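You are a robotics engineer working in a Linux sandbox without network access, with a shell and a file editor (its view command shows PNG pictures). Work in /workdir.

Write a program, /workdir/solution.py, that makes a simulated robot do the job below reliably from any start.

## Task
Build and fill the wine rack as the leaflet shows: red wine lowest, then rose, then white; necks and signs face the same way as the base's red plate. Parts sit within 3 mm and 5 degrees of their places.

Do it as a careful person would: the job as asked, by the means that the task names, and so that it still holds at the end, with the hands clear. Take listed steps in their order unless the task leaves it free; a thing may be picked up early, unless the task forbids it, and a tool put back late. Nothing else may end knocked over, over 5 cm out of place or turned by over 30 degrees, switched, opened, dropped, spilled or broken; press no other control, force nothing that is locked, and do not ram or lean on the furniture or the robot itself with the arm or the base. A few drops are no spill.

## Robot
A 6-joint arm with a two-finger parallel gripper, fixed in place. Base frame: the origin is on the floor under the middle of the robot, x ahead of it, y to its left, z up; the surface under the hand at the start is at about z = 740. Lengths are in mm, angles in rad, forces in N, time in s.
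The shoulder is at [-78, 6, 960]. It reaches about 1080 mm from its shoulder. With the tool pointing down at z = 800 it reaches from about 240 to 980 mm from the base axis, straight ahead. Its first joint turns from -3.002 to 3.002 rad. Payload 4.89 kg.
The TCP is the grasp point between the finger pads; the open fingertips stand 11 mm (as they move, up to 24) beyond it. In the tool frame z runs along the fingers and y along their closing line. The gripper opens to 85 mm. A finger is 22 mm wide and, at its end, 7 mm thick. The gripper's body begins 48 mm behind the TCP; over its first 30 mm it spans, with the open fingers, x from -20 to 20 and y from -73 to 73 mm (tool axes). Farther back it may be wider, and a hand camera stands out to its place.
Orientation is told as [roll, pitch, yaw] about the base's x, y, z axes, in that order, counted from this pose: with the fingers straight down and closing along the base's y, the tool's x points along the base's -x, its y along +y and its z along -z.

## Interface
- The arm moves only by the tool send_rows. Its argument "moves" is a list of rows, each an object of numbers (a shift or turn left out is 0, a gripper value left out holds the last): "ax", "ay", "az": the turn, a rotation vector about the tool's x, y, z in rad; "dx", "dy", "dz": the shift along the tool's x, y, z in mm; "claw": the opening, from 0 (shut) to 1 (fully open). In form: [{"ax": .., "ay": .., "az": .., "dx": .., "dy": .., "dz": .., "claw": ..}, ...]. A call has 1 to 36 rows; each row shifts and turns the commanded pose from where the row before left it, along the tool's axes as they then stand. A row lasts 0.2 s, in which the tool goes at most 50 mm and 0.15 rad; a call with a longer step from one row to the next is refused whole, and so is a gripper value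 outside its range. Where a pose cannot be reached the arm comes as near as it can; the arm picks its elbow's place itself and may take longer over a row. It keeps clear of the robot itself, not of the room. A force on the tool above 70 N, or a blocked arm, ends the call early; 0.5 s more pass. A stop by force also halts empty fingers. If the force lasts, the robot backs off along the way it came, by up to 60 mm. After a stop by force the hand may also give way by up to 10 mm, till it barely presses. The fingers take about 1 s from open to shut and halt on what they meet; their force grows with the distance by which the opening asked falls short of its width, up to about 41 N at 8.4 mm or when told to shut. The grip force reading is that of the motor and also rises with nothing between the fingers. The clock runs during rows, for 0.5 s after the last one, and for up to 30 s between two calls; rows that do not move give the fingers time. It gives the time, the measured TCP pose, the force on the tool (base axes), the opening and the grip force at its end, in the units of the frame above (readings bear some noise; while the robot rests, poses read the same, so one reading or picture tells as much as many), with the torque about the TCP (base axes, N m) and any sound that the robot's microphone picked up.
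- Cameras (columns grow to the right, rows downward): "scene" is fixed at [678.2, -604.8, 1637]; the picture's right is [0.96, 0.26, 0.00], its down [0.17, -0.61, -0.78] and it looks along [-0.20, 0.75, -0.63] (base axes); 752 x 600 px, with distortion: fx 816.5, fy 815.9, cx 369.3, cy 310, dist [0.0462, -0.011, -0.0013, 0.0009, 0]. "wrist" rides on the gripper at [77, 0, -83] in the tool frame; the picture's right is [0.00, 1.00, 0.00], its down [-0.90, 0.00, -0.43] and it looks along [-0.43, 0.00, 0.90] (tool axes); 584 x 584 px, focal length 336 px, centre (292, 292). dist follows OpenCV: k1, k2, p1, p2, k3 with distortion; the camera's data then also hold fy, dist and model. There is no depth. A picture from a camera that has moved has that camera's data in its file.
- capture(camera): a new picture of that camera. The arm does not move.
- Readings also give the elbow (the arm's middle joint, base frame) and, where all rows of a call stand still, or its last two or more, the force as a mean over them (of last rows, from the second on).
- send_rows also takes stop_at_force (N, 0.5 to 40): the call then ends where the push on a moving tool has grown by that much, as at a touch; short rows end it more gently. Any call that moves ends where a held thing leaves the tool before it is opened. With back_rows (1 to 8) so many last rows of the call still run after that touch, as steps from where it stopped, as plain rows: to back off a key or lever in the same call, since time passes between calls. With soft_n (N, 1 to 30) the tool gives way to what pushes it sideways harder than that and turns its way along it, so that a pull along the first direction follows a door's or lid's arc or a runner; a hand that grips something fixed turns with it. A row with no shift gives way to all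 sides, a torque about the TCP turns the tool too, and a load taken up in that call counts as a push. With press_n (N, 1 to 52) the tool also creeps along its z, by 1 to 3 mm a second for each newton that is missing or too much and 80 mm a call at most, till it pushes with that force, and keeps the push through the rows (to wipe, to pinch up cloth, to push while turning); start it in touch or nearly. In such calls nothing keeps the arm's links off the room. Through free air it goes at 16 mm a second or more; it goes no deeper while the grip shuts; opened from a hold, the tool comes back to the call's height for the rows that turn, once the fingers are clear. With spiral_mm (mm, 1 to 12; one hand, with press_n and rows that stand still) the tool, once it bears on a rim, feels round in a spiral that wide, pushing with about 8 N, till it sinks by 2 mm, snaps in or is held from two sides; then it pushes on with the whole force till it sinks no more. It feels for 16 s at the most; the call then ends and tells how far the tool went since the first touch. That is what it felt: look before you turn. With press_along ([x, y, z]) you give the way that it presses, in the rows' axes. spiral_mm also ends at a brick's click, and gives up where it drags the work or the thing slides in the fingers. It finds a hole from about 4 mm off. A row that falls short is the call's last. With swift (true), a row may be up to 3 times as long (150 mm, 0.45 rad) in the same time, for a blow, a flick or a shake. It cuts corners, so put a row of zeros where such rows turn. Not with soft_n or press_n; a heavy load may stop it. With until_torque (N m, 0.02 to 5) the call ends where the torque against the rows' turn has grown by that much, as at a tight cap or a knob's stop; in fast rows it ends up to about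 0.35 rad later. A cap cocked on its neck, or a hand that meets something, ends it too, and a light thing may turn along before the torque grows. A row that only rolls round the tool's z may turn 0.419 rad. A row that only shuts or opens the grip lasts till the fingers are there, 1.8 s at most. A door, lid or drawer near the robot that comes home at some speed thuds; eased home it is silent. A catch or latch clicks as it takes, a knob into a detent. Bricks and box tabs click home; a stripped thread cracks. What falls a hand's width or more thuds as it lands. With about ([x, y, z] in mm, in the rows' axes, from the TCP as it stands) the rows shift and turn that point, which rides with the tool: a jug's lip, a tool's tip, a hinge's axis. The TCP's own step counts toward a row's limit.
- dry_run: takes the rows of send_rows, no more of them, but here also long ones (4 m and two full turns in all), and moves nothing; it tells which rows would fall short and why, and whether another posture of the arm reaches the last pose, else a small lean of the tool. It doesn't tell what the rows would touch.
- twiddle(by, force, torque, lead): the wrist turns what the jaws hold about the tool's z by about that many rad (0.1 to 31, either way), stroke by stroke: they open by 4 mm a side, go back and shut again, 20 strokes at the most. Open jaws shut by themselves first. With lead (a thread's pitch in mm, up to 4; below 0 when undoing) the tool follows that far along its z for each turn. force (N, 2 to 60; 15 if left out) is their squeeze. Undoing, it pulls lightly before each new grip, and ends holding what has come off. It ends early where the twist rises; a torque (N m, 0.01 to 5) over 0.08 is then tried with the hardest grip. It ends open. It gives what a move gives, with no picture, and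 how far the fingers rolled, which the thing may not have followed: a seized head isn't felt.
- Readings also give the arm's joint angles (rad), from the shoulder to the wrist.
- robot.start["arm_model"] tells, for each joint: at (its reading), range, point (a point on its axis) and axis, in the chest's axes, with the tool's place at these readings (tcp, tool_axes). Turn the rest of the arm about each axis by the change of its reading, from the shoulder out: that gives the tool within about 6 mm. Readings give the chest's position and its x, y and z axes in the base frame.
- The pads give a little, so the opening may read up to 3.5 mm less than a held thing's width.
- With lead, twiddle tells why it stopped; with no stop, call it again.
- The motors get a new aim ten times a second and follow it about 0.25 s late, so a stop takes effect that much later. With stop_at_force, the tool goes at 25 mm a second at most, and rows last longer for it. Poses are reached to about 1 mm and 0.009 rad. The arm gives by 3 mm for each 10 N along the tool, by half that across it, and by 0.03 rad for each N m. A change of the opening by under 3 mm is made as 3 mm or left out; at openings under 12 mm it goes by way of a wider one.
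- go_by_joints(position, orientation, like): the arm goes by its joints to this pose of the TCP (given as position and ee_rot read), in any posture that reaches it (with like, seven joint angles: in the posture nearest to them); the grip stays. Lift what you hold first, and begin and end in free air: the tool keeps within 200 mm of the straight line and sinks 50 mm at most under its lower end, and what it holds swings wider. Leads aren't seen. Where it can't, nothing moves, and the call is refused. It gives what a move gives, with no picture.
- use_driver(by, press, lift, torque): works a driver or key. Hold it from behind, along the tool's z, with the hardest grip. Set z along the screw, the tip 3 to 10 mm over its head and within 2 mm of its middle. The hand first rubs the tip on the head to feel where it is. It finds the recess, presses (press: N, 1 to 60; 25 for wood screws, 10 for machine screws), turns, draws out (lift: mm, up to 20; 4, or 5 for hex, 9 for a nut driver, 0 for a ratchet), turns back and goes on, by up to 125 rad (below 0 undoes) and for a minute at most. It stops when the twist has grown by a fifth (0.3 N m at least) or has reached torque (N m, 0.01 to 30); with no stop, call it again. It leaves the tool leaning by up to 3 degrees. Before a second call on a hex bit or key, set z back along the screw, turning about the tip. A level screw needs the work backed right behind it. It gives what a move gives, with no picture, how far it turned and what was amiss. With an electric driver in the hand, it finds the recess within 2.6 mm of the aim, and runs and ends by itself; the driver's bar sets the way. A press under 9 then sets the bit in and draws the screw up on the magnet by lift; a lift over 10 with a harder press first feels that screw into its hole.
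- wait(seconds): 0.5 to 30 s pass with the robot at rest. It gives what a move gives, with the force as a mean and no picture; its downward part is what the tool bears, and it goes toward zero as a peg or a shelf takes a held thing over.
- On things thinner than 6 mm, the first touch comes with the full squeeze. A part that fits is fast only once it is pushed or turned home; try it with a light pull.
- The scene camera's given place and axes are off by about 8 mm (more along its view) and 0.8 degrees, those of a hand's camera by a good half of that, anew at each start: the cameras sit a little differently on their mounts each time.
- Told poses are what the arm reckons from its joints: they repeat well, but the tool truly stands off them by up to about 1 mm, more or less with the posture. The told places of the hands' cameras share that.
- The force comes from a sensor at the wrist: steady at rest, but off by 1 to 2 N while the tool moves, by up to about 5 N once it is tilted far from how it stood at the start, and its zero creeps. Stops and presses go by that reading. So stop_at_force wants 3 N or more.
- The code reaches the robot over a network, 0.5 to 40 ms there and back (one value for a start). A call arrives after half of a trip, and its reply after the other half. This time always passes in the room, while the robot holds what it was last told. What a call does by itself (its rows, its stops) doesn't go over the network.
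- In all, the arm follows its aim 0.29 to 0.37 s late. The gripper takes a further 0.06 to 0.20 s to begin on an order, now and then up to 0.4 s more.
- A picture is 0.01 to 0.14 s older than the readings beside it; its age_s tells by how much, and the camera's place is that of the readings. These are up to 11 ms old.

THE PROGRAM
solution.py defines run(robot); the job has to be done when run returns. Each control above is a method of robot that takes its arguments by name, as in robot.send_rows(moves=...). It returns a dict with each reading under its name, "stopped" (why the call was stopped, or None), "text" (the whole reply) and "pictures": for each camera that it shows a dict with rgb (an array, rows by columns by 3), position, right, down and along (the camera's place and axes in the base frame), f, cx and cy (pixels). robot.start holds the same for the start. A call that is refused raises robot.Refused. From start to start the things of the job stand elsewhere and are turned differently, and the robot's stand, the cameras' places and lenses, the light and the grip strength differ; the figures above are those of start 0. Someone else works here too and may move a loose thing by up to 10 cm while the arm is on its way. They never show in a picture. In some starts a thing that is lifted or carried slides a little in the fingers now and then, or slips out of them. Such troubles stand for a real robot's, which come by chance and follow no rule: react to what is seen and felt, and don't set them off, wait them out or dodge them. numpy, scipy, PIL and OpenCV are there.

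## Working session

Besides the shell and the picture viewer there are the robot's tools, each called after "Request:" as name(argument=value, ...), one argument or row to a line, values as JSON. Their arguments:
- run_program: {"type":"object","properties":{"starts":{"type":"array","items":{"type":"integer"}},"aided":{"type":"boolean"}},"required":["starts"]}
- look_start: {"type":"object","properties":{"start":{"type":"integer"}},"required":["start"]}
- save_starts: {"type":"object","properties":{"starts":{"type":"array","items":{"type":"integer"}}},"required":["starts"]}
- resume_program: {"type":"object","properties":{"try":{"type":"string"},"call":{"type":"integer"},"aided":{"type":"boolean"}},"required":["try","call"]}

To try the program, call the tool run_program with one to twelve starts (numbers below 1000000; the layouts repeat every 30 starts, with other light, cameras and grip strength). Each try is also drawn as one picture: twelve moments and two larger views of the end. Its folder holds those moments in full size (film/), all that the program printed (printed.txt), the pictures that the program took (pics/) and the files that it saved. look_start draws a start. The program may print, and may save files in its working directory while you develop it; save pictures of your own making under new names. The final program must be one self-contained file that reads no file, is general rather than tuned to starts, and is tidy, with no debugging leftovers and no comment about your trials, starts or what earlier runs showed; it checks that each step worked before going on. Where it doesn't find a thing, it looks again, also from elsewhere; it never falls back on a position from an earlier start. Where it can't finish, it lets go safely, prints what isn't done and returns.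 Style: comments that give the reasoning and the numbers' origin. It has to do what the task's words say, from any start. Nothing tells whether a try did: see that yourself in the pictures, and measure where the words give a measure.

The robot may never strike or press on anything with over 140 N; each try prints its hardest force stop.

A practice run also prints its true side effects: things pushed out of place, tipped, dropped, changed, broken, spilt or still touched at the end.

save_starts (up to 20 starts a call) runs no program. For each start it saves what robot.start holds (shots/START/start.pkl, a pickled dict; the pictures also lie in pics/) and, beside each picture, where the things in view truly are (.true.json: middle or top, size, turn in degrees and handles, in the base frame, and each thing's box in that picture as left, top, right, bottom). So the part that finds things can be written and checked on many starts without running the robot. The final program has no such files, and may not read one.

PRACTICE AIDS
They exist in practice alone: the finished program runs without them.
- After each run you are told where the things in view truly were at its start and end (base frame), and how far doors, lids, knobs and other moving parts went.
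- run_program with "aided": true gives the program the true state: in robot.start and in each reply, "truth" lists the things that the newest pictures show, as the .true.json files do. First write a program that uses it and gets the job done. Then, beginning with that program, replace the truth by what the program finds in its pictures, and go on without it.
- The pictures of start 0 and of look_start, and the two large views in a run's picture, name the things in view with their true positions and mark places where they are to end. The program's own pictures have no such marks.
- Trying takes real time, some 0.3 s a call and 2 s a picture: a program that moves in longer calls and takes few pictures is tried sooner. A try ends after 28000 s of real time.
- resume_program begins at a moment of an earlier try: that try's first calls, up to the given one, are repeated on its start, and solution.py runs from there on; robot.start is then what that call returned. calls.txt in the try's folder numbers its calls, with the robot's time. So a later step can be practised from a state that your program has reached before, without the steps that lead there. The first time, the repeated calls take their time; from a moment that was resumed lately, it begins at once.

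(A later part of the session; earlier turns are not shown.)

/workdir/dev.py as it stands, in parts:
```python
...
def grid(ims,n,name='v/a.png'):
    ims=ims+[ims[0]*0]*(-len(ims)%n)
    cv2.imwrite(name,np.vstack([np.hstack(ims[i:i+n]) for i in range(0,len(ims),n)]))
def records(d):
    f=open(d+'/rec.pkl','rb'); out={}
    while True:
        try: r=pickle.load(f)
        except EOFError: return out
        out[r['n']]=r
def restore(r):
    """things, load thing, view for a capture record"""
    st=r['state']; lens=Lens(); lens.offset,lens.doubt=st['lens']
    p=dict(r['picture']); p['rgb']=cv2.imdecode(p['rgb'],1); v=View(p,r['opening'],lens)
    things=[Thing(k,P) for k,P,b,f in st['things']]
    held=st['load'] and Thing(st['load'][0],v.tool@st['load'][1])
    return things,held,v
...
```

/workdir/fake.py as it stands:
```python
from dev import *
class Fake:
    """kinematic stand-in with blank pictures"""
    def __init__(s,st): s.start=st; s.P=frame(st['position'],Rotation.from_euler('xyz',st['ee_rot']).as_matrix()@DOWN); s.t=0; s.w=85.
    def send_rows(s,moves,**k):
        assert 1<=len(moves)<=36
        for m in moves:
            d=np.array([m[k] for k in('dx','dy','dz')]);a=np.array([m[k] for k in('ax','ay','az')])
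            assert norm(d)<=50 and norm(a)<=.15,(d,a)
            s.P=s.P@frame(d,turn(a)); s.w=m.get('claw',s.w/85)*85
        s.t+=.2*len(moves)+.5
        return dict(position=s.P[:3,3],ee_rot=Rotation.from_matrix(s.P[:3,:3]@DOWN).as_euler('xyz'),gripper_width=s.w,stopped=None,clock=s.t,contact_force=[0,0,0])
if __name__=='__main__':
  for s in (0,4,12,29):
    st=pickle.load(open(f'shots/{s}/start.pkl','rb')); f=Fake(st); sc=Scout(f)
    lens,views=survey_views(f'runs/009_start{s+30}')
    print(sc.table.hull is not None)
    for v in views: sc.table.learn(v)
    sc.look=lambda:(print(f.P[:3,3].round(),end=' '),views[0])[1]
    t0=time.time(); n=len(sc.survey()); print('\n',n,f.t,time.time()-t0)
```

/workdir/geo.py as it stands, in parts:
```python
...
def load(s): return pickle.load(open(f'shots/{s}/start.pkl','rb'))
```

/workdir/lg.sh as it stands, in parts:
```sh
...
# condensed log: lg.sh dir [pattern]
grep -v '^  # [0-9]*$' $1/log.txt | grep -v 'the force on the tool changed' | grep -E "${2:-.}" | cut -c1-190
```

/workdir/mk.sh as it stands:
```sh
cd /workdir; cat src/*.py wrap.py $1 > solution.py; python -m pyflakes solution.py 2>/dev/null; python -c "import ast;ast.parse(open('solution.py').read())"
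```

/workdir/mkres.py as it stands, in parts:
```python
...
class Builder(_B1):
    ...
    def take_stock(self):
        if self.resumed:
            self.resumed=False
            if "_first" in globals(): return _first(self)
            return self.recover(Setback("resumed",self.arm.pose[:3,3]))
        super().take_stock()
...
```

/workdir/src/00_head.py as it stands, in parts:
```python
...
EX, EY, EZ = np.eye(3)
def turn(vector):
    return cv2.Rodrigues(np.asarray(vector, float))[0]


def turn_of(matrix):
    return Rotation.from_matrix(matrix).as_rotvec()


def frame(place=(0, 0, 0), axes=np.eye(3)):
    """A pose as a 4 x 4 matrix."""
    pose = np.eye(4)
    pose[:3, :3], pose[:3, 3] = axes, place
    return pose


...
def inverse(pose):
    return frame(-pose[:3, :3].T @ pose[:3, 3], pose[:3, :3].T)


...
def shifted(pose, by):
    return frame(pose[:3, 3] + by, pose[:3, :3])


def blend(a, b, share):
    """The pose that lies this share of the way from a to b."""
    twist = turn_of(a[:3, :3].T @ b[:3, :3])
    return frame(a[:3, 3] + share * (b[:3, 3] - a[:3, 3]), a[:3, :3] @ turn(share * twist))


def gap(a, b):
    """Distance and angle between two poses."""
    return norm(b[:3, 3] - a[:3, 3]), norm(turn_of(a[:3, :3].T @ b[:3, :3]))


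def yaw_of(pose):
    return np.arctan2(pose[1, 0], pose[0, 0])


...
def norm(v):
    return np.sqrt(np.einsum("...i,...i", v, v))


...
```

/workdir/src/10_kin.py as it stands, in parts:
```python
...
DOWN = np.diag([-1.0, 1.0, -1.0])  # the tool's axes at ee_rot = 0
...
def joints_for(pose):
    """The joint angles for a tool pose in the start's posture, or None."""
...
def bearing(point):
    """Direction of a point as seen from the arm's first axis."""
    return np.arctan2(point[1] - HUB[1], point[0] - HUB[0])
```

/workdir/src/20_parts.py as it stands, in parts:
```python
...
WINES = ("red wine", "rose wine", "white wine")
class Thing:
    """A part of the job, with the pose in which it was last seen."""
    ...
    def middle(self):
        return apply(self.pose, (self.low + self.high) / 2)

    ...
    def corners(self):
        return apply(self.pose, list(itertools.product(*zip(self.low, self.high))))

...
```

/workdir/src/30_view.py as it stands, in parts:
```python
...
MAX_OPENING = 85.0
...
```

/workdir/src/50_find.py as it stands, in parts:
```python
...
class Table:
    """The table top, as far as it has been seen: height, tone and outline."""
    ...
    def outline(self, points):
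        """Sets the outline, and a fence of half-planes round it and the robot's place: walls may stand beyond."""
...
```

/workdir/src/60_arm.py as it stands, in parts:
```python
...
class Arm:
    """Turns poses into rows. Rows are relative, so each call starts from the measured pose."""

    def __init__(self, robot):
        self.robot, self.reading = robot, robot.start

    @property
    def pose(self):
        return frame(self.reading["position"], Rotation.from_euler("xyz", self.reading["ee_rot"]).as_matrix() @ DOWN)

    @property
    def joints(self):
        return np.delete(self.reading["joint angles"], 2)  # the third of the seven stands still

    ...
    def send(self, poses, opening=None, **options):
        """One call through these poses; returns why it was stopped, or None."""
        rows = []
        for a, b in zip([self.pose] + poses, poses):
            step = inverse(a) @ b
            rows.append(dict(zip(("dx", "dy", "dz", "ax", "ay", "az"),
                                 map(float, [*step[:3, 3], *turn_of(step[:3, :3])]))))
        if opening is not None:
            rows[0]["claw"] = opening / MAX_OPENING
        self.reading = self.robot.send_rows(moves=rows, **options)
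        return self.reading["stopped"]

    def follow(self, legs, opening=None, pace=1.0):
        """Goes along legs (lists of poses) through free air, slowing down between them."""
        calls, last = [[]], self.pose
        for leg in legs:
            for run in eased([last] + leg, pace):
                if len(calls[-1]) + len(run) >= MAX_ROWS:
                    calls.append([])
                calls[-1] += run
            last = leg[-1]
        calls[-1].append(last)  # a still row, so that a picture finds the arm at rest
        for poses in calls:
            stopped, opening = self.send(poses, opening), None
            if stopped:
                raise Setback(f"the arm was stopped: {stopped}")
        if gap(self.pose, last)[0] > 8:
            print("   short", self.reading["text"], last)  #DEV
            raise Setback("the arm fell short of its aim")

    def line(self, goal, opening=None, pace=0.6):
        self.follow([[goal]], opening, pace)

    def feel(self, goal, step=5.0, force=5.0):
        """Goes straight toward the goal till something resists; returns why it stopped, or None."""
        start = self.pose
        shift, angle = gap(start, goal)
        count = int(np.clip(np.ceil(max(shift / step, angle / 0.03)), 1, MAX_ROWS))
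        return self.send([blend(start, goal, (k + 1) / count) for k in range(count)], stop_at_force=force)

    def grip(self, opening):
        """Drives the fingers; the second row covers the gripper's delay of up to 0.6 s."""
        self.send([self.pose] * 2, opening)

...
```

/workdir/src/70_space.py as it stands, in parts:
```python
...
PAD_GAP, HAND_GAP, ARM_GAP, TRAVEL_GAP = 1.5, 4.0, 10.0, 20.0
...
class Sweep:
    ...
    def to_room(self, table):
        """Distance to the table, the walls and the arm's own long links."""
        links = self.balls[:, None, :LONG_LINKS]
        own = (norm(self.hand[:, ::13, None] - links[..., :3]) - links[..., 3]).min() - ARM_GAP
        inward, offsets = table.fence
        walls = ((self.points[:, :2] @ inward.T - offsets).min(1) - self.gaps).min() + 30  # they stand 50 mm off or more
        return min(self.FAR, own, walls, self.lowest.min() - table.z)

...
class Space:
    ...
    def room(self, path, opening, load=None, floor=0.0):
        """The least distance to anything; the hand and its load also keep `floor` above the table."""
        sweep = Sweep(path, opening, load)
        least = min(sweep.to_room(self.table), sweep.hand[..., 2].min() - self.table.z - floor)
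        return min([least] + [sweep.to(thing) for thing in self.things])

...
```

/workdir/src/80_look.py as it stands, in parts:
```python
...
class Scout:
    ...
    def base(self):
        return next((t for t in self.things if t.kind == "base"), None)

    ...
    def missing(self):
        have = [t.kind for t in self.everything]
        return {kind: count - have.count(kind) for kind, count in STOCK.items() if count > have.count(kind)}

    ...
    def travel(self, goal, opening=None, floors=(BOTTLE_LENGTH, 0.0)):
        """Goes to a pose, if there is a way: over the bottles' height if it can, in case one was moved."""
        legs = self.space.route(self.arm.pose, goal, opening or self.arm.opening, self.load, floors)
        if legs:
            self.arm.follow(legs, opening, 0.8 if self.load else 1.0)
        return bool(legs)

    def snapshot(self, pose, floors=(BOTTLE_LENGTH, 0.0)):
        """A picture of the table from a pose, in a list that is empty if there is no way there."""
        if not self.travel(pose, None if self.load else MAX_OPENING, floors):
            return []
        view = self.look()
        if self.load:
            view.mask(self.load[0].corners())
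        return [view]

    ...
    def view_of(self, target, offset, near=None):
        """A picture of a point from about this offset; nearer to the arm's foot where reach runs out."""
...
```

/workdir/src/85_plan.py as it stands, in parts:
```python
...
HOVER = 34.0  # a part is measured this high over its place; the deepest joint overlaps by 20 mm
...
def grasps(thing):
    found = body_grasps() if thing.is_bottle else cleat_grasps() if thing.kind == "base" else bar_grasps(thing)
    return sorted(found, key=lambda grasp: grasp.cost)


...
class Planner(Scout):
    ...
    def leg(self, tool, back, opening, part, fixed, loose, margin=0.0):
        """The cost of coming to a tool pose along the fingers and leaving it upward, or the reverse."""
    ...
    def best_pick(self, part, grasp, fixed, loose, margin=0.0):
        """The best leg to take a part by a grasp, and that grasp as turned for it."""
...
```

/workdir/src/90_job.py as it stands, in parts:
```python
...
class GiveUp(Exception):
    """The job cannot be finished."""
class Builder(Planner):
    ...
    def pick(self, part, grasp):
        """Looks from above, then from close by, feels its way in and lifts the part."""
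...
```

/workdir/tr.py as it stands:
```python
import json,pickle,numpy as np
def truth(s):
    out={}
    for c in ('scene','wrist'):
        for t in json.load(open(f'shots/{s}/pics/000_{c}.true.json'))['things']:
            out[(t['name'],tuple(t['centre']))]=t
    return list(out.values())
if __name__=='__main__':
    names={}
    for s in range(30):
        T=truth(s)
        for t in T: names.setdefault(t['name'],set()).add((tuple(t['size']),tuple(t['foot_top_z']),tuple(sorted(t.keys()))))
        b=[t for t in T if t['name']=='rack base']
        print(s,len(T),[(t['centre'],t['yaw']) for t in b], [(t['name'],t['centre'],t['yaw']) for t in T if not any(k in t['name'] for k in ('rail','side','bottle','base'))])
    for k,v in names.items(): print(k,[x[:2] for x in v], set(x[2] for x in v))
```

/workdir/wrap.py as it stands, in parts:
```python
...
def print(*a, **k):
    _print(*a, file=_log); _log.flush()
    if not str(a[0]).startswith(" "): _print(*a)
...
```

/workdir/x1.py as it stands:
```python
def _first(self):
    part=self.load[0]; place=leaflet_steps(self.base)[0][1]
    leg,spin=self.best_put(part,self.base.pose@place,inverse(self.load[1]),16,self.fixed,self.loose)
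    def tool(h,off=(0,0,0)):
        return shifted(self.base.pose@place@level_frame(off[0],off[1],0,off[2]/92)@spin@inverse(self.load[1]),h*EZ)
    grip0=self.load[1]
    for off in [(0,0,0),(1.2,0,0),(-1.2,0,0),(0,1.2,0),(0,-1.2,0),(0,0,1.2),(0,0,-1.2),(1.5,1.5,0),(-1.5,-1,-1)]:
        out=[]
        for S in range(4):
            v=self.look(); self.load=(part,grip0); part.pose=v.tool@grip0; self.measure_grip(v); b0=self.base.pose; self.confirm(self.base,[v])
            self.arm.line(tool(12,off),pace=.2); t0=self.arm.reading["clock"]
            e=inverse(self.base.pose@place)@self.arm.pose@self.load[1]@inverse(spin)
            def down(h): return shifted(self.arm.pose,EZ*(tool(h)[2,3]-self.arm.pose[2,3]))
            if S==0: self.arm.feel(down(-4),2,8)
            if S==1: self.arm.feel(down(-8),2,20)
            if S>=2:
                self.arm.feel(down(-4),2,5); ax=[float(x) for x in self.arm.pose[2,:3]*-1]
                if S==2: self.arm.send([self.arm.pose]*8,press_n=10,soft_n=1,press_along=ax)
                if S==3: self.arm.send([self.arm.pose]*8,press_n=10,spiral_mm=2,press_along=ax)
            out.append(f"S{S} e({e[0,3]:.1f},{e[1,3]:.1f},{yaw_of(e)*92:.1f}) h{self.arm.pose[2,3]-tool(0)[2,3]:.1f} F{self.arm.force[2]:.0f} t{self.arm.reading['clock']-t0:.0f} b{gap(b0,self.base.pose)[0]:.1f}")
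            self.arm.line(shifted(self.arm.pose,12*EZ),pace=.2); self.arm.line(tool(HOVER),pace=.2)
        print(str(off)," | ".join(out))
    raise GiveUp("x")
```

```bash
cd /workdir && python - <<'E'
import re
p='src/60_arm.py'; s=open(p).read()
s=s.replace('''    """Turns poses into rows. Rows are relative, so each call starts from the measured pose."""

    def __init__(self, robot):
        self.robot, self.reading = robot, robot.start
''','''    """Turns poses into rows."""

    def __init__(self, robot):
        self.robot, self.reading = robot, robot.start
        # Rows add to the commanded pose, which no reading tells. It is taken to be the
        # measured one, so that errors cannot add up, unless the tool presses on something.
        self.aim = self.pose
''')
s=s.replace('''zip([self.pose] + poses, poses)''','''zip([self.aim] + poses, poses)''')
s=s.replace('''        self.reading = self.robot.send_rows(moves=rows, **options)
''','''        self.reading = self.robot.send_rows(moves=rows, **options)
        pressing = not self.reading["stopped"] and "stop_at_force" in options and gap(self.pose, poses[-1])[0] > 1.5
        self.aim = poses[-1] if pressing else self.pose
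''')
s=s.replace("calls, last = [[]], self.pose","calls, last = [[]], self.aim").replace("        start = self.pose\n","        start = self.aim\n").replace("self.send([self.pose] * 2, opening)","self.send([self.aim] * 2, opening)")
open(p,'w').write(s)
p='x1.py'; s=open(p).read()
s=s.replace("[self.arm.pose]*8","[self.arm.aim]*8").replace("self.arm.line(shifted(self.arm.pose,12*EZ),pace=.2); self.arm.line(tool(HOVER),pace=.2)","self.arm.send([shifted(self.arm.pose,k*EZ) for k in (4,8,12,16,20)]); self.arm.send([blend(self.arm.pose,tool(HOVER),k/5) for k in range(1,6)]); self.arm.line(tool(HOVER),pace=.2)")
open(p,'w').write(s)
E
python mkres.py runs/012_start18 49 x1.py
```

```text
(no output)
```

Request:
resume_program(
  try="012_start18",
  call=49,
)

```text
start 18: the program ran to its end; ended at 381 s after 131 calls; force stops 0; side effects: rack body rail2 is still touched; picture: runs/015_start18/film.png
truly, at the start (base frame, mm): rack base middle [529.0, 496.0, 758.0], turned -30.0 degrees; dark neck rail middle [317.0, 718.0, 762.0], turned -46.0 degrees; oak bottle rail middle [229.0, 591.0, 758.0], turned -42.0 degrees; red wine quarter bottle middle [711.0, 395.0, 834.0], turned -42.0 degrees; red wine quarter bottle middle [860.0, 100.0, 834.0], turned 141.0 degrees; pale side board middle [603.0, 316.0, 773.0], turned 39.0 degrees; pale side board middle [623.0, 270.0, 773.0], turned 47.0 degrees; dark neck rail middle [348.0, 749.0, 762.0], turned -45.0 degrees; oak bottle rail middle [232.0, 647.0, 758.0], turned -47.0 degrees; rose wine quarter bottle middle [752.0, 607.0, 834.0], turned -70.0 degrees; rose wine quarter bottle middle [590.0, 686.0, 834.0], turned -164.0 degrees; pale side board middle [670.0, 260.0, 773.0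], turned 41.0 degrees; pale side board middle [737.0, 248.0, 773.0], turned 39.0 degrees; dark neck rail middle [373.0, 783.0, 762.0], turned -43.0 degrees; oak bottle rail middle [272.0, 676.0, 758.0], turned -45.0 degrees; white wine quarter bottle middle [984.0, 446.0, 834.0], turned -146.0 degrees
truly, at the end (base frame, mm): rack base middle [519.0, 497.0, 758.0], turned -28.0 degrees; dark neck rail middle [317.0, 718.0, 762.0], turned -46.0 degrees; oak bottle rail middle [229.0, 591.0, 758.0], turned -42.0 degrees; red wine quarter bottle middle [711.0, 395.0, 834.0], turned -42.0 degrees; red wine quarter bottle middle [860.0, 100.0, 834.0], turned 141.0 degrees; pale side board middle [603.0, 316.0, 773.0], turned 39.0 degrees; pale side board middle [623.0, 270.0, 773.0], turned 47.0 degrees; dark neck rail middle [348.0, 749.0, 762.0], turned -45.0 degrees; oak bottle rail middle [232.0, 647.0, 758.0], turned -47.0 degrees; rose wine quarter bottle middle [752.0, 607.0, 834.0], turned -70.0 degrees; rose wine quarter bottle middle [590.0, 686.0, 834.0], turned -164.0 degrees; pale side board middle [670.0, 260.0, 773.0], turned 41.0 degrees; pale side board middle [737.0, 248.0, 773.0], turned 39.0 degrees; dark neck rail middle [373.0, 783.0, 762.0], turned -43.0 degrees; oak bottle rail middle [548.0, 546.0, 818.0], turned 151.0 degrees; white wine quarter bottle middle [984.0, 446.0, 834.0], turned -146.0 degrees
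(0, 0, 0) S0 e(-0.1,0.4,0.0) h4.9 F-1 t2 b0.8 | S1 e(-0.2,0.2,-0.3) h0.5 F16 t3 b1.1 | S2 e(0.0,-0.9,-0.1) h-0.3 F10 t4 b0.4 | S3 e(-0.0,0.0,-0.6) h-1.1 F7 t20 b0.5
(1.2, 0, 0) S0 e(1.8,0.3,0.0) h-1.0 F6 t2 b0.4 | S1 e(1.2,0.1,0.1) h-1.1 F14 t3 b0.1 | S2 e(0.8,0.3,0.3) h1.0 F10 t4 b0.2 | S3 e(1.3,0.5,0.3) h-1.9 F6 t20 b0.2
(-1.2, 0, 0) S0 e(-0.6,-0.0,0.3) h6.3 F0 t2 b1.0 | S1 e(-0.7,-0.2,0.4) h1.8 F0 t2 b0.1 | S2 e(-0.7,0.5,-0.1) h1.0 F8 t5 b0.7 | S3 e(-1.1,0.2,-0.2) h1.2 F1 t6 b1.5
(0, 1.2, 0) S0 e(0.4,1.3,0.4) h-2.0 F4 t2 b0.7 | S1 e(0.7,0.8,-0.8) h0.7 F0 t2 b0.2 | S2 e(-0.4,1.5,0.1) h-1.2 F8 t4 b0.8 | S3 e(-0.3,1.3,-0.3) h1.8 F0 t10 b0.6
(0, -1.2, 0) S0 e(-0.5,-1.2,0.1) h-1.7 F3 t2 b1.3 | S1 e(0.2,-1.4,0.2) h-0.8 F14 t3 b0.3 | S2 e(0.3,-2.2,-0.1) h-0.9 F10 t4 b0.9 | S3 e(-0.7,-1.1,-0.2) h-1.8 F8 t20 b0.9
CRASH e_stock()
    ~~~~~~~~~~~~~~~^^
  File "solution.py", line 1934, in take_stock
    if "_first" in globals(): return _first(self)
                                     ~~~~~~^^^^^^
  File "solution.py", line 1946, in _first
    v=self.look(); self.load=(part,grip0); part.pose=v.tool@grip0; self.measure_grip(v); b0=self.base.pose; self.confirm(self.base,[v])
                                                                                                            ~~~~~~~~~~~~^^^^^^^^^^^^^^^
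  File "solution.py", line 1316, in confirm
    raise Setback(f"the {thing.kind} is not where it was", thing.middle)
<run_path>.Setback: ('the base is not where it was', array([522.756, 497.424, 758.   ]))

real s 243 cpu 3
```

```bash
cd /workdir && python -c "
from dev import *
R=records('runs/015_start18'); last=None
for n in R:
  if R[n]['name']=='capture' and n+1 in R:
    b0=[P for k,P,_,_ in R[n]['state']['things'] if k=='base'][0]; b1=[P for k,P,_,_ in R[n+1]['state']['things'] if k=='base'][0]
    e=inverse(b0)@b1; L=R[n+1]['state']['load'][1]; print(n,e[:2,3].round(2),round(yaw_of(e)*92,2),'grip',L[:3,3].round(2),(turn_of(L[:3,:3]@DOWN)*1e3).round())
print(R[50]['state']['lens'][0][:3,3],turn_of(R[50]['state']['lens'][0][:3,:3]))
"
```

```text
50 [ 0.4  -0.71] -0.15 grip [-1.17  0.13 37.28] [-1. -4. -1.]
56 [-1.11  0.04] 0.41 grip [-1.31  0.11 37.31] [ -1. -10.  -2.]
62 [-0.43  0.03] 0.06 grip [-0.79  0.04 38.43] [-0.  4. -1.]
69 [ 0.31 -0.38] 0.01 grip [-0.52  0.06 38.32] [-0. 15. -1.]
76 [-0.35 -0.26] -0.7 grip [-0.28  0.06 38.08] [-0. 24. -2.]
82 [-0.03 -0.06] -0.0 grip [ 0.02  0.06 38.12] [-0. 37. -1.]
88 [-0.14  0.12] -0.01 grip [-0.82  0.04 36.05] [-1. 22. -3.]
95 [-0.04 -0.17] -0.1 grip [ 0.2   0.06 38.04] [-0. 44. -1.]
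102 [ 0.91 -0.47] -0.48 grip [-0.66  0.14 35.13] [-1. 37. -2.]
108 [-0.1 -0.1] 0.13 grip [-0.47  0.13 35.07] [-1. 43. -2.]
114 [-0.64 -0.33] 0.33 grip [-0.62  0.08 36.1 ] [-0. 36. -1.]
121 [-1.49  0.28] 0.11 grip [-0.71  0.13 35.74] [-1. 34. -2.]
128 [-0.65 -0.26] 0.24 grip [ 2.44 -0.09 41.66] [  1. 106.   1.]
134 [-0.22 -0.07] -0.05 grip [-0.44  0.07 35.72] [-1. 53. -3.]
140 [-0.75  0.26] 0.42 grip [ 0.73  0.01 37.4 ] [-0. 85. -2.]
147 [-0.57 -0.09] 0.17 grip [-1.14  0.16 33.92] [-1. 47. -3.]
154 [0.25 1.23] -0.09 grip [ 0.68  0.   37.72] [ 0. 60.  0.]
160 [-0.21 -0.14] -0.02 grip [ 0.    0.09 36.07] [-0. 53. -1.]
166 [-0.44 -0.74] -0.02 grip [ 0.17  0.03 35.87] [-1. 62. -1.]
173 [-0.85 -0.41] 0.51 grip [ 0.44  0.02 35.96] [-1. 75. -1.]
[-0.597  9.695 -0.201] [-0.006  0.001 -0.   ]
```

```bash
cd /workdir
python - <<'E'
p='src/70_space.py'; s=open(p).read()
s=s.replace('''        walls = ((self.points[:, :2] @ inward.T - offsets).min(1) - self.gaps).min() + 30  # they stand 50 mm off or more''','''        walls = ((self.points[:, :2] @ inward.T - offsets).min(1) - self.gaps).min()''')
open(p,'w').write(s)
p='src/80_look.py'; s=open(p).read()
s=s.replace('''        if not self.travel(pose, None if self.load else MAX_OPENING, floors):
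            return []''','''        if self.space.room([joints_for(pose)], self.arm.opening, self.load) < TRAVEL_GAP or not self.travel(pose, None, floors):
            return []''')
open(p,'w').write(s)
E
cat t10.py | tail -4; ls lay; nproc; (for g in "0 1 2 3 4 5 6 7" "8 9 10 11 12 13 14 15" "16 17 18 19 20 21 22" "23 24 25 26 27 28 29"; do :; done); python - <<'E'
import sys; sys.path.insert(0,'/workdir')
import os; os.chdir('/workdir')
from dev import *
for f in sorted(glob.glob('lay/*.pkl')):
    T,hull,off=pickle.load(open(f,'rb')); tb=Table(740.); tb.outline(hull); inw,o=tb.fence
    th=[Thing(k,p) for k,p in T]
    d=[((t.corners()[:,:2]@inw.T-o).min(),t.kind) for t in th if t.kind!='leaflet']
    print(f,len(T),[(round(a),b) for a,b in sorted(d)[:3]])
E
```

```text
    return ' '.join(out)+f' {time.time()-t0:.0f}s'
if __name__=='__main__':
  for s in map(int,sys.argv[1:]):
    b=setup(s); print(s,round(norm(b.base.middle[:2]-HUB[:2])),sim(b),flush=True)
30.pkl
31.pkl
34.pkl
40.pkl
42.pkl
43.pkl
46.pkl
49.pkl
54.pkl
59.pkl
64.pkl
72.pkl
89.pkl
2
lay/30.pkl 22 [(155, 'oak rail'), (172, 'white wine'), (174, 'side board')]
lay/31.pkl 22 [(137, 'white wine'), (144, 'white wine'), (171, 'oak rail')]
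lay/34.pkl 22 [(106, 'red wine'), (147, 'dark rail'), (176, 'black sign')]
lay/40.pkl 22 [(143, 'rose wine'), (160, 'dark rail'), (193, 'dark rail')]
lay/42.pkl 21 [(63, 'white wine'), (131, 'black sign'), (171, 'red sign')]
lay/43.pkl 22 [(74, 'red wine'), (82, 'white wine'), (145, 'white wine')]
lay/46.pkl 22 [(69, 'white wine'), (164, 'side board'), (204, 'red sign')]
lay/49.pkl 22 [(118, 'rose wine'), (178, 'red wine'), (181, 'red wine')]
lay/54.pkl 21 [(104, 'red wine'), (124, 'red wine'), (126, 'oak rail')]
lay/59.pkl 22 [(121, 'base'), (169, 'side board'), (182, 'rose wine')]
lay/64.pkl 22 [(112, 'red wine'), (151, 'dark rail'), (194, 'oak rail')]
lay/72.pkl 22 [(66, 'white wine'), (167, 'red sign'), (179, 'side board')]
lay/89.pkl 22 [(121, 'base'), (167, 'side board'), (178, 'rose wine')]
```

```bash
cd /workdir && (python t10.py 30 31 34 40 42 43 46 > v/o1.txt 2>&1 & python t10.py 49 54 59 64 72 89 > v/o2.txt 2>&1; wait); cat v/o1.txt v/o2.txt
```

```text
30 597 or2 dr2 rw3 rw6 sb2 sb2 or2 dr4 pw3 pw4 sb3 sb4 or3 dr2 ww3 ww4 sb3 sb2 bs2 rs3 6s
31 524 or2 dr2 rw3 rw4 sb2 sb3 or2 dr2 pw3 pw4 sb3 sb2 [dr7] or12 dr2 ww3 ww4 sb3 sb2 bs2 rs2 7s
34 695 or3 dr2 rw10 rw9!way1!way2 sb2 sb2 or2 dr3 pw9 pw8 sb2 sb2 [dr9] [bs10] or2 dr2 [rs0] ww9 ww9 sb3 sb2 bs3 rs2 21s
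40 732 or2 dr2 rw3 rw6 sb2 sb3 or2 dr2 pw3 pw4!way1 sb4 sb2 or2 [bs2] dr2 ww3 ww4!way1 sb4 sb2 bs2 rs10 7s
42 725 or2 dr2 rw7 [rw_14] rw2 sb2 sb2 or7 dr2 pw7 [pw_13] pw0 sb3 sb4 or2 dr2 ww7 sb2 sb2 bs16 rs2 8s
43 662 or2 dr6 rw7 rw6 sb2 sb2 or2 dr3 pw7 pw6 sb2 sb2 or2 dr9 ww7!way2 ww6 [rs3] sb2 sb2 bs2 rs2 17s
46 652 or2 dr2 rw3 rw4 sb2 sb2 or4 dr3 pw3 pw4 sb2 sb3 or2 dr2 ww3 ww4 sb5 [rs10] [bs9] sb2 bs2 rs4 26s
49 571 or2 dr2 rw9 rw8 sb2 sb2 or3 dr2 pw9 pw5 sb2 sb2 or4 dr2 ww9 ww5 sb2 sb2 bs2 rs3 6s
54 784 [b0(25)] or2 dr2 rw3!way1!way2 rw4 sb2 sb3 or2 dr2 [ww2] pw3 pw4 sb2 sb4 or2 dr2 ww3 sb9 sb2 bs4 rs2 8s
59 884 [rs0] [b2(125)] or2 dr2 rw3 rw5 sb2 sb2 or2 dr3 pw3 pw4 sb2 sb2 or3 dr2 ww4 ww4 sb7 sb2 bs2 rs2 9s
64 695 or3 dr2 rw10!way2 [pw3] rw9 sb2 sb2 or2 dr3 pw9 pw8 sb2 sb2 [bs10] [dr9] or2 dr4 [rs0] ww9 ww9 sb3 sb2 bs2 rs2 23s
72 725 or2 dr2 rw7 [rw_14] rw3 sb2 sb2 or7 dr2 pw7 [pw_13] pw0 sb3 sb5 or2 dr2 ww7 [ww_13] ww0 sb2 sb2 bs16 rs2 9s
89 884 [rs1] [b2(125)] or2 dr2 rw3 rw6 sb2 sb2 or2 dr3 pw3 pw4 sb2 sb2 or3 dr2 ww4 ww4 sb7 sb2 bs2 rs3 8s
```

```bash
cd /workdir && cat > x2.py <<'E'
def _build(self):
    import random
    self.take_stock()
    print("missing", self.missing())
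    rnd=random.Random(int(abs(self.base.middle[0]*7+self.base.middle[1])))
    kinds=["side board",rnd.choice(["dark rail","dark rail","oak rail","black sign","red sign"]),rnd.choice(WINES)]
    spoiled=[]
    for kind in kinds:
        parts=[t for t in self.loose if t.kind==kind and all(norm(t.middle[:2]-p[:2])>250 for p in spoiled)]; rnd.shuffle(parts)
        for part in parts:
            best=min(((g.cost+leg.cost,k,t) for k,g in enumerate(grasps(part)[:9]) for leg,t in [self.best_pick(part,g,self.fixed,self.loose)]),key=lambda x:x[:2])
            if best[0]<8: break
        else: continue
        place=part.middle; g=best[2]
        try:
            self.pick(part,g)
            h=rnd.uniform(60,190); P=shifted(self.arm.pose,h*EZ); self.arm.line(P)
            P=shifted(P@frame(axes=turn([rnd.uniform(-.15,.15),rnd.uniform(-.15,.15),rnd.uniform(-.15,.15)])),[rnd.uniform(-12,12),rnd.uniform(-12,12),0]); self.arm.line(P)
            self.arm.grip(85); self.load=None; self.arm.robot.wait(seconds=3)
        except Setback as e:
            print(e.args[0]); self.load=None; self.arm.grip(85)
        spoiled.append(place); n0=self.arm.robot.n
        centre,views=np.r_[place[:2],770],[]
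        for angle in bearing(centre)+np.arange(5)*0.4*np.pi:
            views+=self.view_of(centre,np.array([130*np.cos(angle),130*np.sin(angle),400]))
        print("drop",kind,round(h),n0,self.arm.robot.n,place.round())
    raise GiveUp("x")
Builder.build=_build
E
sh mk.sh x2.py
```

```text
(no output)
```

Request:
run_program(
  starts=[2,5,6,9,11,17],
  aided=true,
)

```text
start 2: the program ran to its end; ended at 217 s after 109 calls; force stops 0; side effects: none; picture: runs/016_start2/film.png
truly, at the start (base frame, mm): rack base middle [467.0, 451.0, 758.0], turned -39.0 degrees; dark neck rail middle [213.0, 606.0, 762.0], turned -46.0 degrees; oak bottle rail middle [148.0, 449.0, 758.0], turned -50.0 degrees; red wine quarter bottle middle [373.0, 226.0, 834.0], turned -133.0 degrees; red wine quarter bottle middle [650.0, 523.0, 834.0], turned 62.0 degrees; pale side board middle [512.0, 212.0, 773.0], turned 42.0 degrees; pale side board middle [560.0, 180.0, 773.0], turned 47.0 degrees; dark neck rail middle [248.0, 627.0, 762.0], turned -43.0 degrees; oak bottle rail middle [138.0, 550.0, 758.0], turned -43.0 degrees; rose wine quarter bottle middle [837.0, 61.0, 834.0], turned -78.0 degrees; rose wine quarter bottle middle [716.0, 452.0, 834.0], turned -127.0 degrees; pale side board middle [564.0, 117.0, 773.0], turned 45.0 degrees; pale side board middle [613.0, 103.0, 773.0], turned 44.0 degrees; dark neck rail middle [267.0, 674.0, 762.0], turned -50.0 degrees; oak bottle rail middle [197.0, 574.0, 758.0], turned -46.0 degrees; white wine quarter bottle middle [686.0, 285.0, 834.0], turned 6.0 degrees
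truly, at the end (base frame, mm): rack base middle [467.0, 451.0, 758.0], turned -39.0 degrees; dark neck rail middle [213.0, 606.0, 762.0], turned -46.0 degrees; oak bottle rail middle [148.0, 449.0, 758.0], turned -50.0 degrees; red wine quarter bottle middle [373.0, 226.0, 834.0], turned -133.0 degrees; red wine quarter bottle middle [650.0, 523.0, 834.0], turned 62.0 degrees; pale side board middle [526.0, 233.0, 773.0], turned 36.0 degrees; pale side board middle [560.0, 180.0, 773.0], turned 47.0 degrees; dark neck rail middle [248.0, 627.0, 762.0], turned -43.0 degrees; oak bottle rail middle [138.0, 550.0, 758.0], turned -43.0 degrees; rose wine quarter bottle middle [837.0, 61.0, 834.0], turned -78.0 degrees; rose wine quarter bottle middle [699.0, 574.0, 766.0], turned -167.0 degrees; pale side board middle [564.0, 117.0, 773.0], turned 45.0 degrees; pale side board middle [613.0, 103.0, 773.0], turned 44.0 degrees; dark neck rail middle [267.0, 674.0, 762.0], turned -50.0 degrees; oak bottle rail middle [197.0, 574.0, 758.0], turned -46.0 degrees; white wine quarter bottle middle [686.0, 285.0, 834.0], turned 6.0 degrees
missing {}
drop side board 96 54 64 [511. 212. 773.]
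drop black sign 60 76 86 [328. 740. 776.]
drop rose wine 185 98 109 [715. 452. 834.]
Not done: x
real s 190 cpu 29

start 5: the program ran to its end; ended at 164 s after 88 calls; force stops 0; side effects: none; picture: runs/016_start5/film.png
truly, at the start (base frame, mm): rack base middle [374.0, 399.0, 758.0], turned -126.0 degrees; dark neck rail middle [133.0, 648.0, 762.0], turned -34.0 degrees; oak bottle rail middle [90.0, 483.0, 758.0], turned -46.0 degrees; red wine quarter bottle middle [788.0, 106.0, 834.0], turned 165.0 degrees; red wine quarter bottle middle [651.0, 0.0, 834.0], turned 78.0 degrees; pale side board middle [483.0, 312.0, 773.0], turned 45.0 degrees; pale side board middle [506.0, 223.0, 773.0], turned 37.0 degrees; dark neck rail middle [230.0, 642.0, 762.0], turned -48.0 degrees; oak bottle rail middle [143.0, 555.0, 758.0], turned -47.0 degrees; rose wine quarter bottle middle [703.0, 506.0, 834.0], turned 171.0 degrees; rose wine quarter bottle middle [535.0, 561.0, 834.0], turned 97.0 degrees; pale side board middle [525.0, 156.0, 773.0], turned 42.0 degrees; pale side board middle [580.0, 142.0, 773.0], turned 46.0 degrees; dark neck rail middle [243.0, 700.0, 762.0], turned -47.0 degrees; oak bottle rail middle [123.0, 521.0, 758.0], turned -46.0 degrees; white wine quarter bottle middle [607.0, 323.0, 834.0], turned -61.0 degrees
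truly, at the end (base frame, mm): rack base middle [374.0, 399.0, 758.0], turned -126.0 degrees; dark neck rail middle [133.0, 648.0, 762.0], turned -34.0 degrees; oak bottle rail middle [90.0, 483.0, 758.0], turned -46.0 degrees; red wine quarter bottle middle [788.0, 106.0, 834.0], turned 165.0 degrees; red wine quarter bottle middle [651.0, 0.0, 834.0], turned 78.0 degrees; pale side board middle [497.0, 287.0, 748.0], turned 41.0 degrees; dark neck rail middle [230.0, 642.0, 762.0], turned -48.0 degrees; oak bottle rail middle [143.0, 555.0, 758.0], turned -47.0 degrees; rose wine quarter bottle middle [703.0, 506.0, 834.0], turned 171.0 degrees; rose wine quarter bottle middle [535.0, 561.0, 834.0], turned 97.0 degrees; pale side board middle [525.0, 156.0, 773.0], turned 42.0 degrees; pale side board middle [580.0, 142.0, 773.0], turned 46.0 degrees; dark neck rail middle [243.0, 700.0, 762.0], turned -47.0 degrees; oak bottle rail middle [123.0, 521.0, 758.0], turned -46.0 degrees; white wine quarter bottle middle [577.0, 468.0, 834.0], turned 20.0 degrees; pale side board middle [598.0, 102.0, 773.0], turned 39.0 degrees
missing {}
drop side board 77 56 66 [482. 312. 773.]
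drop black sign 185 78 88 [276. 780. 776.]
Not done: x
real s 163 cpu 29

start 6: the program ran to its end; ended at 147 s after 74 calls; force stops 0; side effects: none; picture: runs/016_start6/film.png
truly, at the start (base frame, mm): rack base middle [598.0, 474.0, 758.0], turned 72.0 degrees; dark neck rail middle [347.0, 654.0, 762.0], turned -45.0 degrees; oak bottle rail middle [229.0, 574.0, 758.0], turned -45.0 degrees; red wine quarter bottle middle [840.0, 392.0, 834.0], turned 132.0 degrees; red wine quarter bottle middle [782.0, 592.0, 834.0], turned 85.0 degrees; pale side board middle [640.0, 282.0, 773.0], turned 47.0 degrees; pale side board middle [691.0, 267.0, 773.0], turned 46.0 degrees; dark neck rail middle [363.0, 704.0, 762.0], turned -38.0 degrees; oak bottle rail middle [282.0, 619.0, 758.0], turned -46.0 degrees; rose wine quarter bottle middle [851.0, 23.0, 834.0], turned 116.0 degrees; rose wine quarter bottle middle [1028.0, 495.0, 834.0], turned -152.0 degrees; pale side board middle [742.0, 251.0, 773.0], turned 46.0 degrees; pale side board middle [770.0, 213.0, 773.0], turned 36.0 degrees; dark neck rail middle [425.0, 723.0, 762.0], turned -50.0 degrees; oak bottle rail middle [325.0, 629.0, 758.0], turned -45.0 degrees; white wine quarter bottle middle [902.0, 212.0, 834.0], turned -8.0 degrees
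truly, at the end (base frame, mm): rack base middle [598.0, 474.0, 758.0], turned 72.0 degrees; dark neck rail middle [347.0, 654.0, 762.0], turned -45.0 degrees; oak bottle rail middle [229.0, 574.0, 758.0], turned -45.0 degrees; red wine quarter bottle middle [840.0, 392.0, 834.0], turned 132.0 degrees; red wine quarter bottle middle [734.0, 476.0, 766.0], turned 160.0 degrees; pale side board middle [670.0, 291.0, 773.0], turned 47.0 degrees; pale side board middle [690.0, 267.0, 773.0], turned 47.0 degrees; dark neck rail middle [363.0, 704.0, 762.0], turned -38.0 degrees; oak bottle rail middle [282.0, 619.0, 758.0], turned -46.0 degrees; rose wine quarter bottle middle [851.0, 23.0, 834.0], turned 116.0 degrees; rose wine quarter bottle middle [1028.0, 495.0, 834.0], turned -152.0 degrees; pale side board middle [745.0, 254.0, 773.0], turned 46.0 degrees; pale side board middle [770.0, 213.0, 773.0], turned 36.0 degrees; dark neck rail middle [425.0, 723.0, 762.0], turned -50.0 degrees; oak bottle rail middle [325.0, 629.0, 758.0], turned -45.0 degrees; white wine quarter bottle middle [902.0, 212.0, 834.0], turned -8.0 degrees
missing {}
drop side board 182 42 52 [640. 282. 773.]
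drop red wine 111 64 74 [782. 591. 834.]
Not done: x
real s 127 cpu 25

start 9: the program ran to its end; ended at 164 s after 86 calls; force stops 0; side effects: none; picture: runs/016_start9/film.png
truly, at the start (base frame, mm): rack base middle [406.0, 373.0, 758.0], turned -57.0 degrees; dark neck rail middle [198.0, 612.0, 762.0], turned -50.0 degrees; oak bottle rail middle [103.0, 500.0, 758.0], turned 127.0 degrees; red wine quarter bottle middle [486.0, 521.0, 834.0], turned -153.0 degrees; red wine quarter bottle middle [708.0, 395.0, 834.0], turned 162.0 degrees; pale side board middle [517.0, 212.0, 773.0], turned 48.0 degrees; pale side board middle [559.0, 195.0, 773.0], turned 45.0 degrees; dark neck rail middle [248.0, 623.0, 762.0], turned -45.0 degrees; oak bottle rail middle [129.0, 543.0, 758.0], turned -45.0 degrees; rose wine quarter bottle middle [640.0, 312.0, 834.0], turned 59.0 degrees; rose wine quarter bottle middle [660.0, 493.0, 834.0], turned 153.0 degrees; pale side board middle [598.0, 172.0, 773.0], turned 52.0 degrees; pale side board middle [603.0, 111.0, 773.0], turned 45.0 degrees; dark neck rail middle [263.0, 668.0, 762.0], turned -47.0 degrees; oak bottle rail middle [161.0, 585.0, 758.0], turned -44.0 degrees; white wine quarter bottle middle [772.0, 322.0, 834.0], turned 5.0 degrees
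truly, at the end (base frame, mm): rack base middle [406.0, 373.0, 758.0], turned -57.0 degrees; dark neck rail middle [198.0, 612.0, 762.0], turned -50.0 degrees; oak bottle rail middle [103.0, 500.0, 758.0], turned 127.0 degrees; red wine quarter bottle middle [486.0, 521.0, 834.0], turned -153.0 degrees; red wine quarter bottle middle [708.0, 395.0, 834.0], turned 162.0 degrees; pale side board middle [465.0, 213.0, 758.0], turned 42.0 degrees; pale side board middle [561.0, 194.0, 773.0], turned 47.0 degrees; dark neck rail middle [248.0, 623.0, 762.0], turned -45.0 degrees; oak bottle rail middle [129.0, 543.0, 758.0], turned -45.0 degrees; rose wine quarter bottle middle [640.0, 312.0, 834.0], turned 59.0 degrees; rose wine quarter bottle middle [661.0, 492.0, 834.0], turned 153.0 degrees; pale side board middle [598.0, 172.0, 773.0], turned 52.0 degrees; pale side board middle [603.0, 111.0, 773.0], turned 45.0 degrees; dark neck rail middle [263.0, 668.0, 762.0], turned -47.0 degrees; oak bottle rail middle [161.0, 585.0, 758.0], turned -44.0 degrees; white wine quarter bottle middle [772.0, 322.0, 834.0], turned 5.0 degrees
missing {}
drop side board 170 54 64 [518. 212. 773.]
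drop red sign 158 76 86 [542. 610. 757.]
Not done: x
real s 167 cpu 31

start 11: the program ran to its end; ended at 213 s after 108 calls; force stops 0; side effects: none; picture: runs/016_start11/film.png
truly, at the start (base frame, mm): rack base middle [426.0, 478.0, 758.0], turned -39.0 degrees; dark neck rail middle [158.0, 662.0, 762.0], turned -44.0 degrees; oak bottle rail middle [78.0, 524.0, 758.0], turned -46.0 degrees; red wine quarter bottle middle [753.0, 352.0, 834.0], turned -127.0 degrees; red wine quarter bottle middle [730.0, 207.0, 834.0], turned -95.0 degrees; pale side board middle [500.0, 293.0, 773.0], turned 38.0 degrees; pale side board middle [505.0, 216.0, 773.0], turned 49.0 degrees; dark neck rail middle [213.0, 658.0, 762.0], turned -45.0 degrees; oak bottle rail middle [69.0, 588.0, 758.0], turned 137.0 degrees; rose wine quarter bottle middle [651.0, 305.0, 834.0], turned -51.0 degrees; rose wine quarter bottle middle [619.0, 404.0, 834.0], turned -179.0 degrees; pale side board middle [516.0, 166.0, 773.0], turned 45.0 degrees; pale side board middle [566.0, 151.0, 773.0], turned 49.0 degrees; dark neck rail middle [205.0, 722.0, 762.0], turned -44.0 degrees; oak bottle rail middle [134.0, 585.0, 758.0], turned -45.0 degrees; white wine quarter bottle middle [692.0, 481.0, 834.0], turned -39.0 degrees
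truly, at the end (base frame, mm): rack base middle [426.0, 478.0, 758.0], turned -39.0 degrees; dark neck rail middle [158.0, 662.0, 762.0], turned -44.0 degrees; oak bottle rail middle [78.0, 524.0, 758.0], turned -46.0 degrees; red wine quarter bottle middle [753.0, 352.0, 834.0], turned -127.0 degrees; red wine quarter bottle middle [730.0, 207.0, 834.0], turned -95.0 degrees; pale side board middle [500.0, 293.0, 773.0], turned 38.0 degrees; pale side board middle [505.0, 216.0, 773.0], turned 49.0 degrees; dark neck rail middle [213.0, 658.0, 762.0], turned -45.0 degrees; oak bottle rail middle [69.0, 588.0, 758.0], turned 137.0 degrees; rose wine quarter bottle middle [651.0, 305.0, 834.0], turned -51.0 degrees; rose wine quarter bottle middle [627.0, 533.0, 766.0], turned 18.0 degrees; pale side board middle [516.0, 166.0, 773.0], turned 45.0 degrees; pale side board middle [547.0, 138.0, 773.0], turned 40.0 degrees; dark neck rail middle [215.0, 739.0, 748.0], turned -41.0 degrees; oak bottle rail middle [134.0, 585.0, 758.0], turned -45.0 degrees; white wine quarter bottle middle [697.0, 484.0, 834.0], turned -39.0 degrees
missing {}
drop side board 175 54 64 [567. 150. 773.]
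drop dark rail 150 76 86 [205. 722. 762.]
drop rose wine 128 98 108 [620. 404. 834.]
Not done: x
real s 199 cpu 32

start 17: the program ran to its end; ended at 205 s after 110 calls; force stops 0; side effects: none; picture: runs/016_start17/film.png
truly, at the start (base frame, mm): rack base middle [369.0, 478.0, 758.0], turned 40.0 degrees; dark neck rail middle [150.0, 666.0, 762.0], turned -42.0 degrees; oak bottle rail middle [49.0, 538.0, 758.0], turned -40.0 degrees; red wine quarter bottle middle [760.0, 207.0, 834.0], turned 29.0 degrees; red wine quarter bottle middle [819.0, 459.0, 834.0], turned -130.0 degrees; pale side board middle [442.0, 243.0, 773.0], turned 30.0 degrees; pale side board middle [508.0, 215.0, 773.0], turned 54.0 degrees; dark neck rail middle [215.0, 659.0, 762.0], turned -46.0 degrees; oak bottle rail middle [114.0, 577.0, 758.0], turned -44.0 degrees; rose wine quarter bottle middle [524.0, 589.0, 834.0], turned -84.0 degrees; rose wine quarter bottle middle [563.0, 361.0, 834.0], turned 166.0 degrees; pale side board middle [564.0, 197.0, 773.0], turned 40.0 degrees; pale side board middle [572.0, 144.0, 773.0], turned 45.0 degrees; dark neck rail middle [229.0, 718.0, 762.0], turned -44.0 degrees; oak bottle rail middle [127.0, 625.0, 758.0], turned -47.0 degrees; white wine quarter bottle middle [841.0, 105.0, 834.0], turned -97.0 degrees
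truly, at the end (base frame, mm): rack base middle [369.0, 478.0, 758.0], turned 40.0 degrees; dark neck rail middle [150.0, 666.0, 762.0], turned -42.0 degrees; oak bottle rail middle [49.0, 538.0, 758.0], turned -40.0 degrees; red wine quarter bottle middle [760.0, 207.0, 834.0], turned 29.0 degrees; red wine quarter bottle middle [819.0, 459.0, 834.0], turned -130.0 degrees; pale side board middle [445.0, 205.0, 748.0], turned 74.0 degrees; pale side board middle [516.0, 209.0, 773.0], turned 61.0 degrees; dark neck rail middle [214.0, 658.0, 762.0], turned -46.0 degrees; rose wine quarter bottle middle [563.0, 361.0, 834.0], turned 166.0 degrees; pale side board middle [564.0, 197.0, 773.0], turned 41.0 degrees; pale side board middle [572.0, 144.0, 773.0], turned 45.0 degrees; dark neck rail middle [213.0, 709.0, 748.0], turned -44.0 degrees; white wine quarter bottle middle [954.0, 94.0, 766.0], turned -96.0 degrees; white wine quarter bottle middle [725.0, 344.0, 834.0], turned 171.0 degrees; pale side board middle [616.0, 137.0, 773.0], turned 43.0 degrees; pale side board middle [659.0, 110.0, 773.0], turned 37.0 degrees
missing {}
drop side board 166 56 66 [442. 243. 773.]
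drop dark rail 122 78 88 [228. 719. 762.]
drop white wine 82 100 110 [841. 105. 834.]
Not done: x
real s 186 cpu 31
```

```bash
cd /workdir && cat > cases.py <<'E'
from dev import *
import re
def cases():
    for d in sorted(glob.glob('runs/016_start*')):
        R=records(d)
        for l in open(d+'/log.txt'):
            m=re.match(r'drop (.*?) (\d+) (\d+) (\d+) \[(.*)\]',l)
            if not m: continue
            ns=[n for n in range(int(m[3])+1,int(m[4])+1) if R[n]['name']=='capture']
            st=R[ns[0]]['state']; T=Table(740.); T.outline(st['hull']); T.tone=st['tone']
            vs=[restore(R[n])[2] for n in ns]; things=restore(R[ns[0]])[0]
            yield dict(name=d[9:]+' '+m[1],kind=m[1],views=vs,things=things,table=T,place=np.array(m[5].split(),float),dir=d,n=ns)
if __name__=='__main__':
    ims=[]
    for c in cases():
        v=c['views'][0]; im=np.clip(v.rgb[:440,40:540,::-1]*1.3,0,255).astype('u1').copy(); cv2.putText(im,c['name'],(5,25),0,.7,(255,255,255),2); ims.append(im); print(c['name'],len(c['views']))
    grid(ims,4)
E
python cases.py
```

```text
start11 side board 5
start11 dark rail 5
start11 rose wine 5
start17 side board 5
start17 dark rail 5
start17 white wine 5
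start2 side board 5
start2 black sign 5
start2 rose wine 5
start5 side board 5
start5 black sign 5
start6 side board 5
start6 red wine 5
start9 side board 5
start9 red sign 5
```

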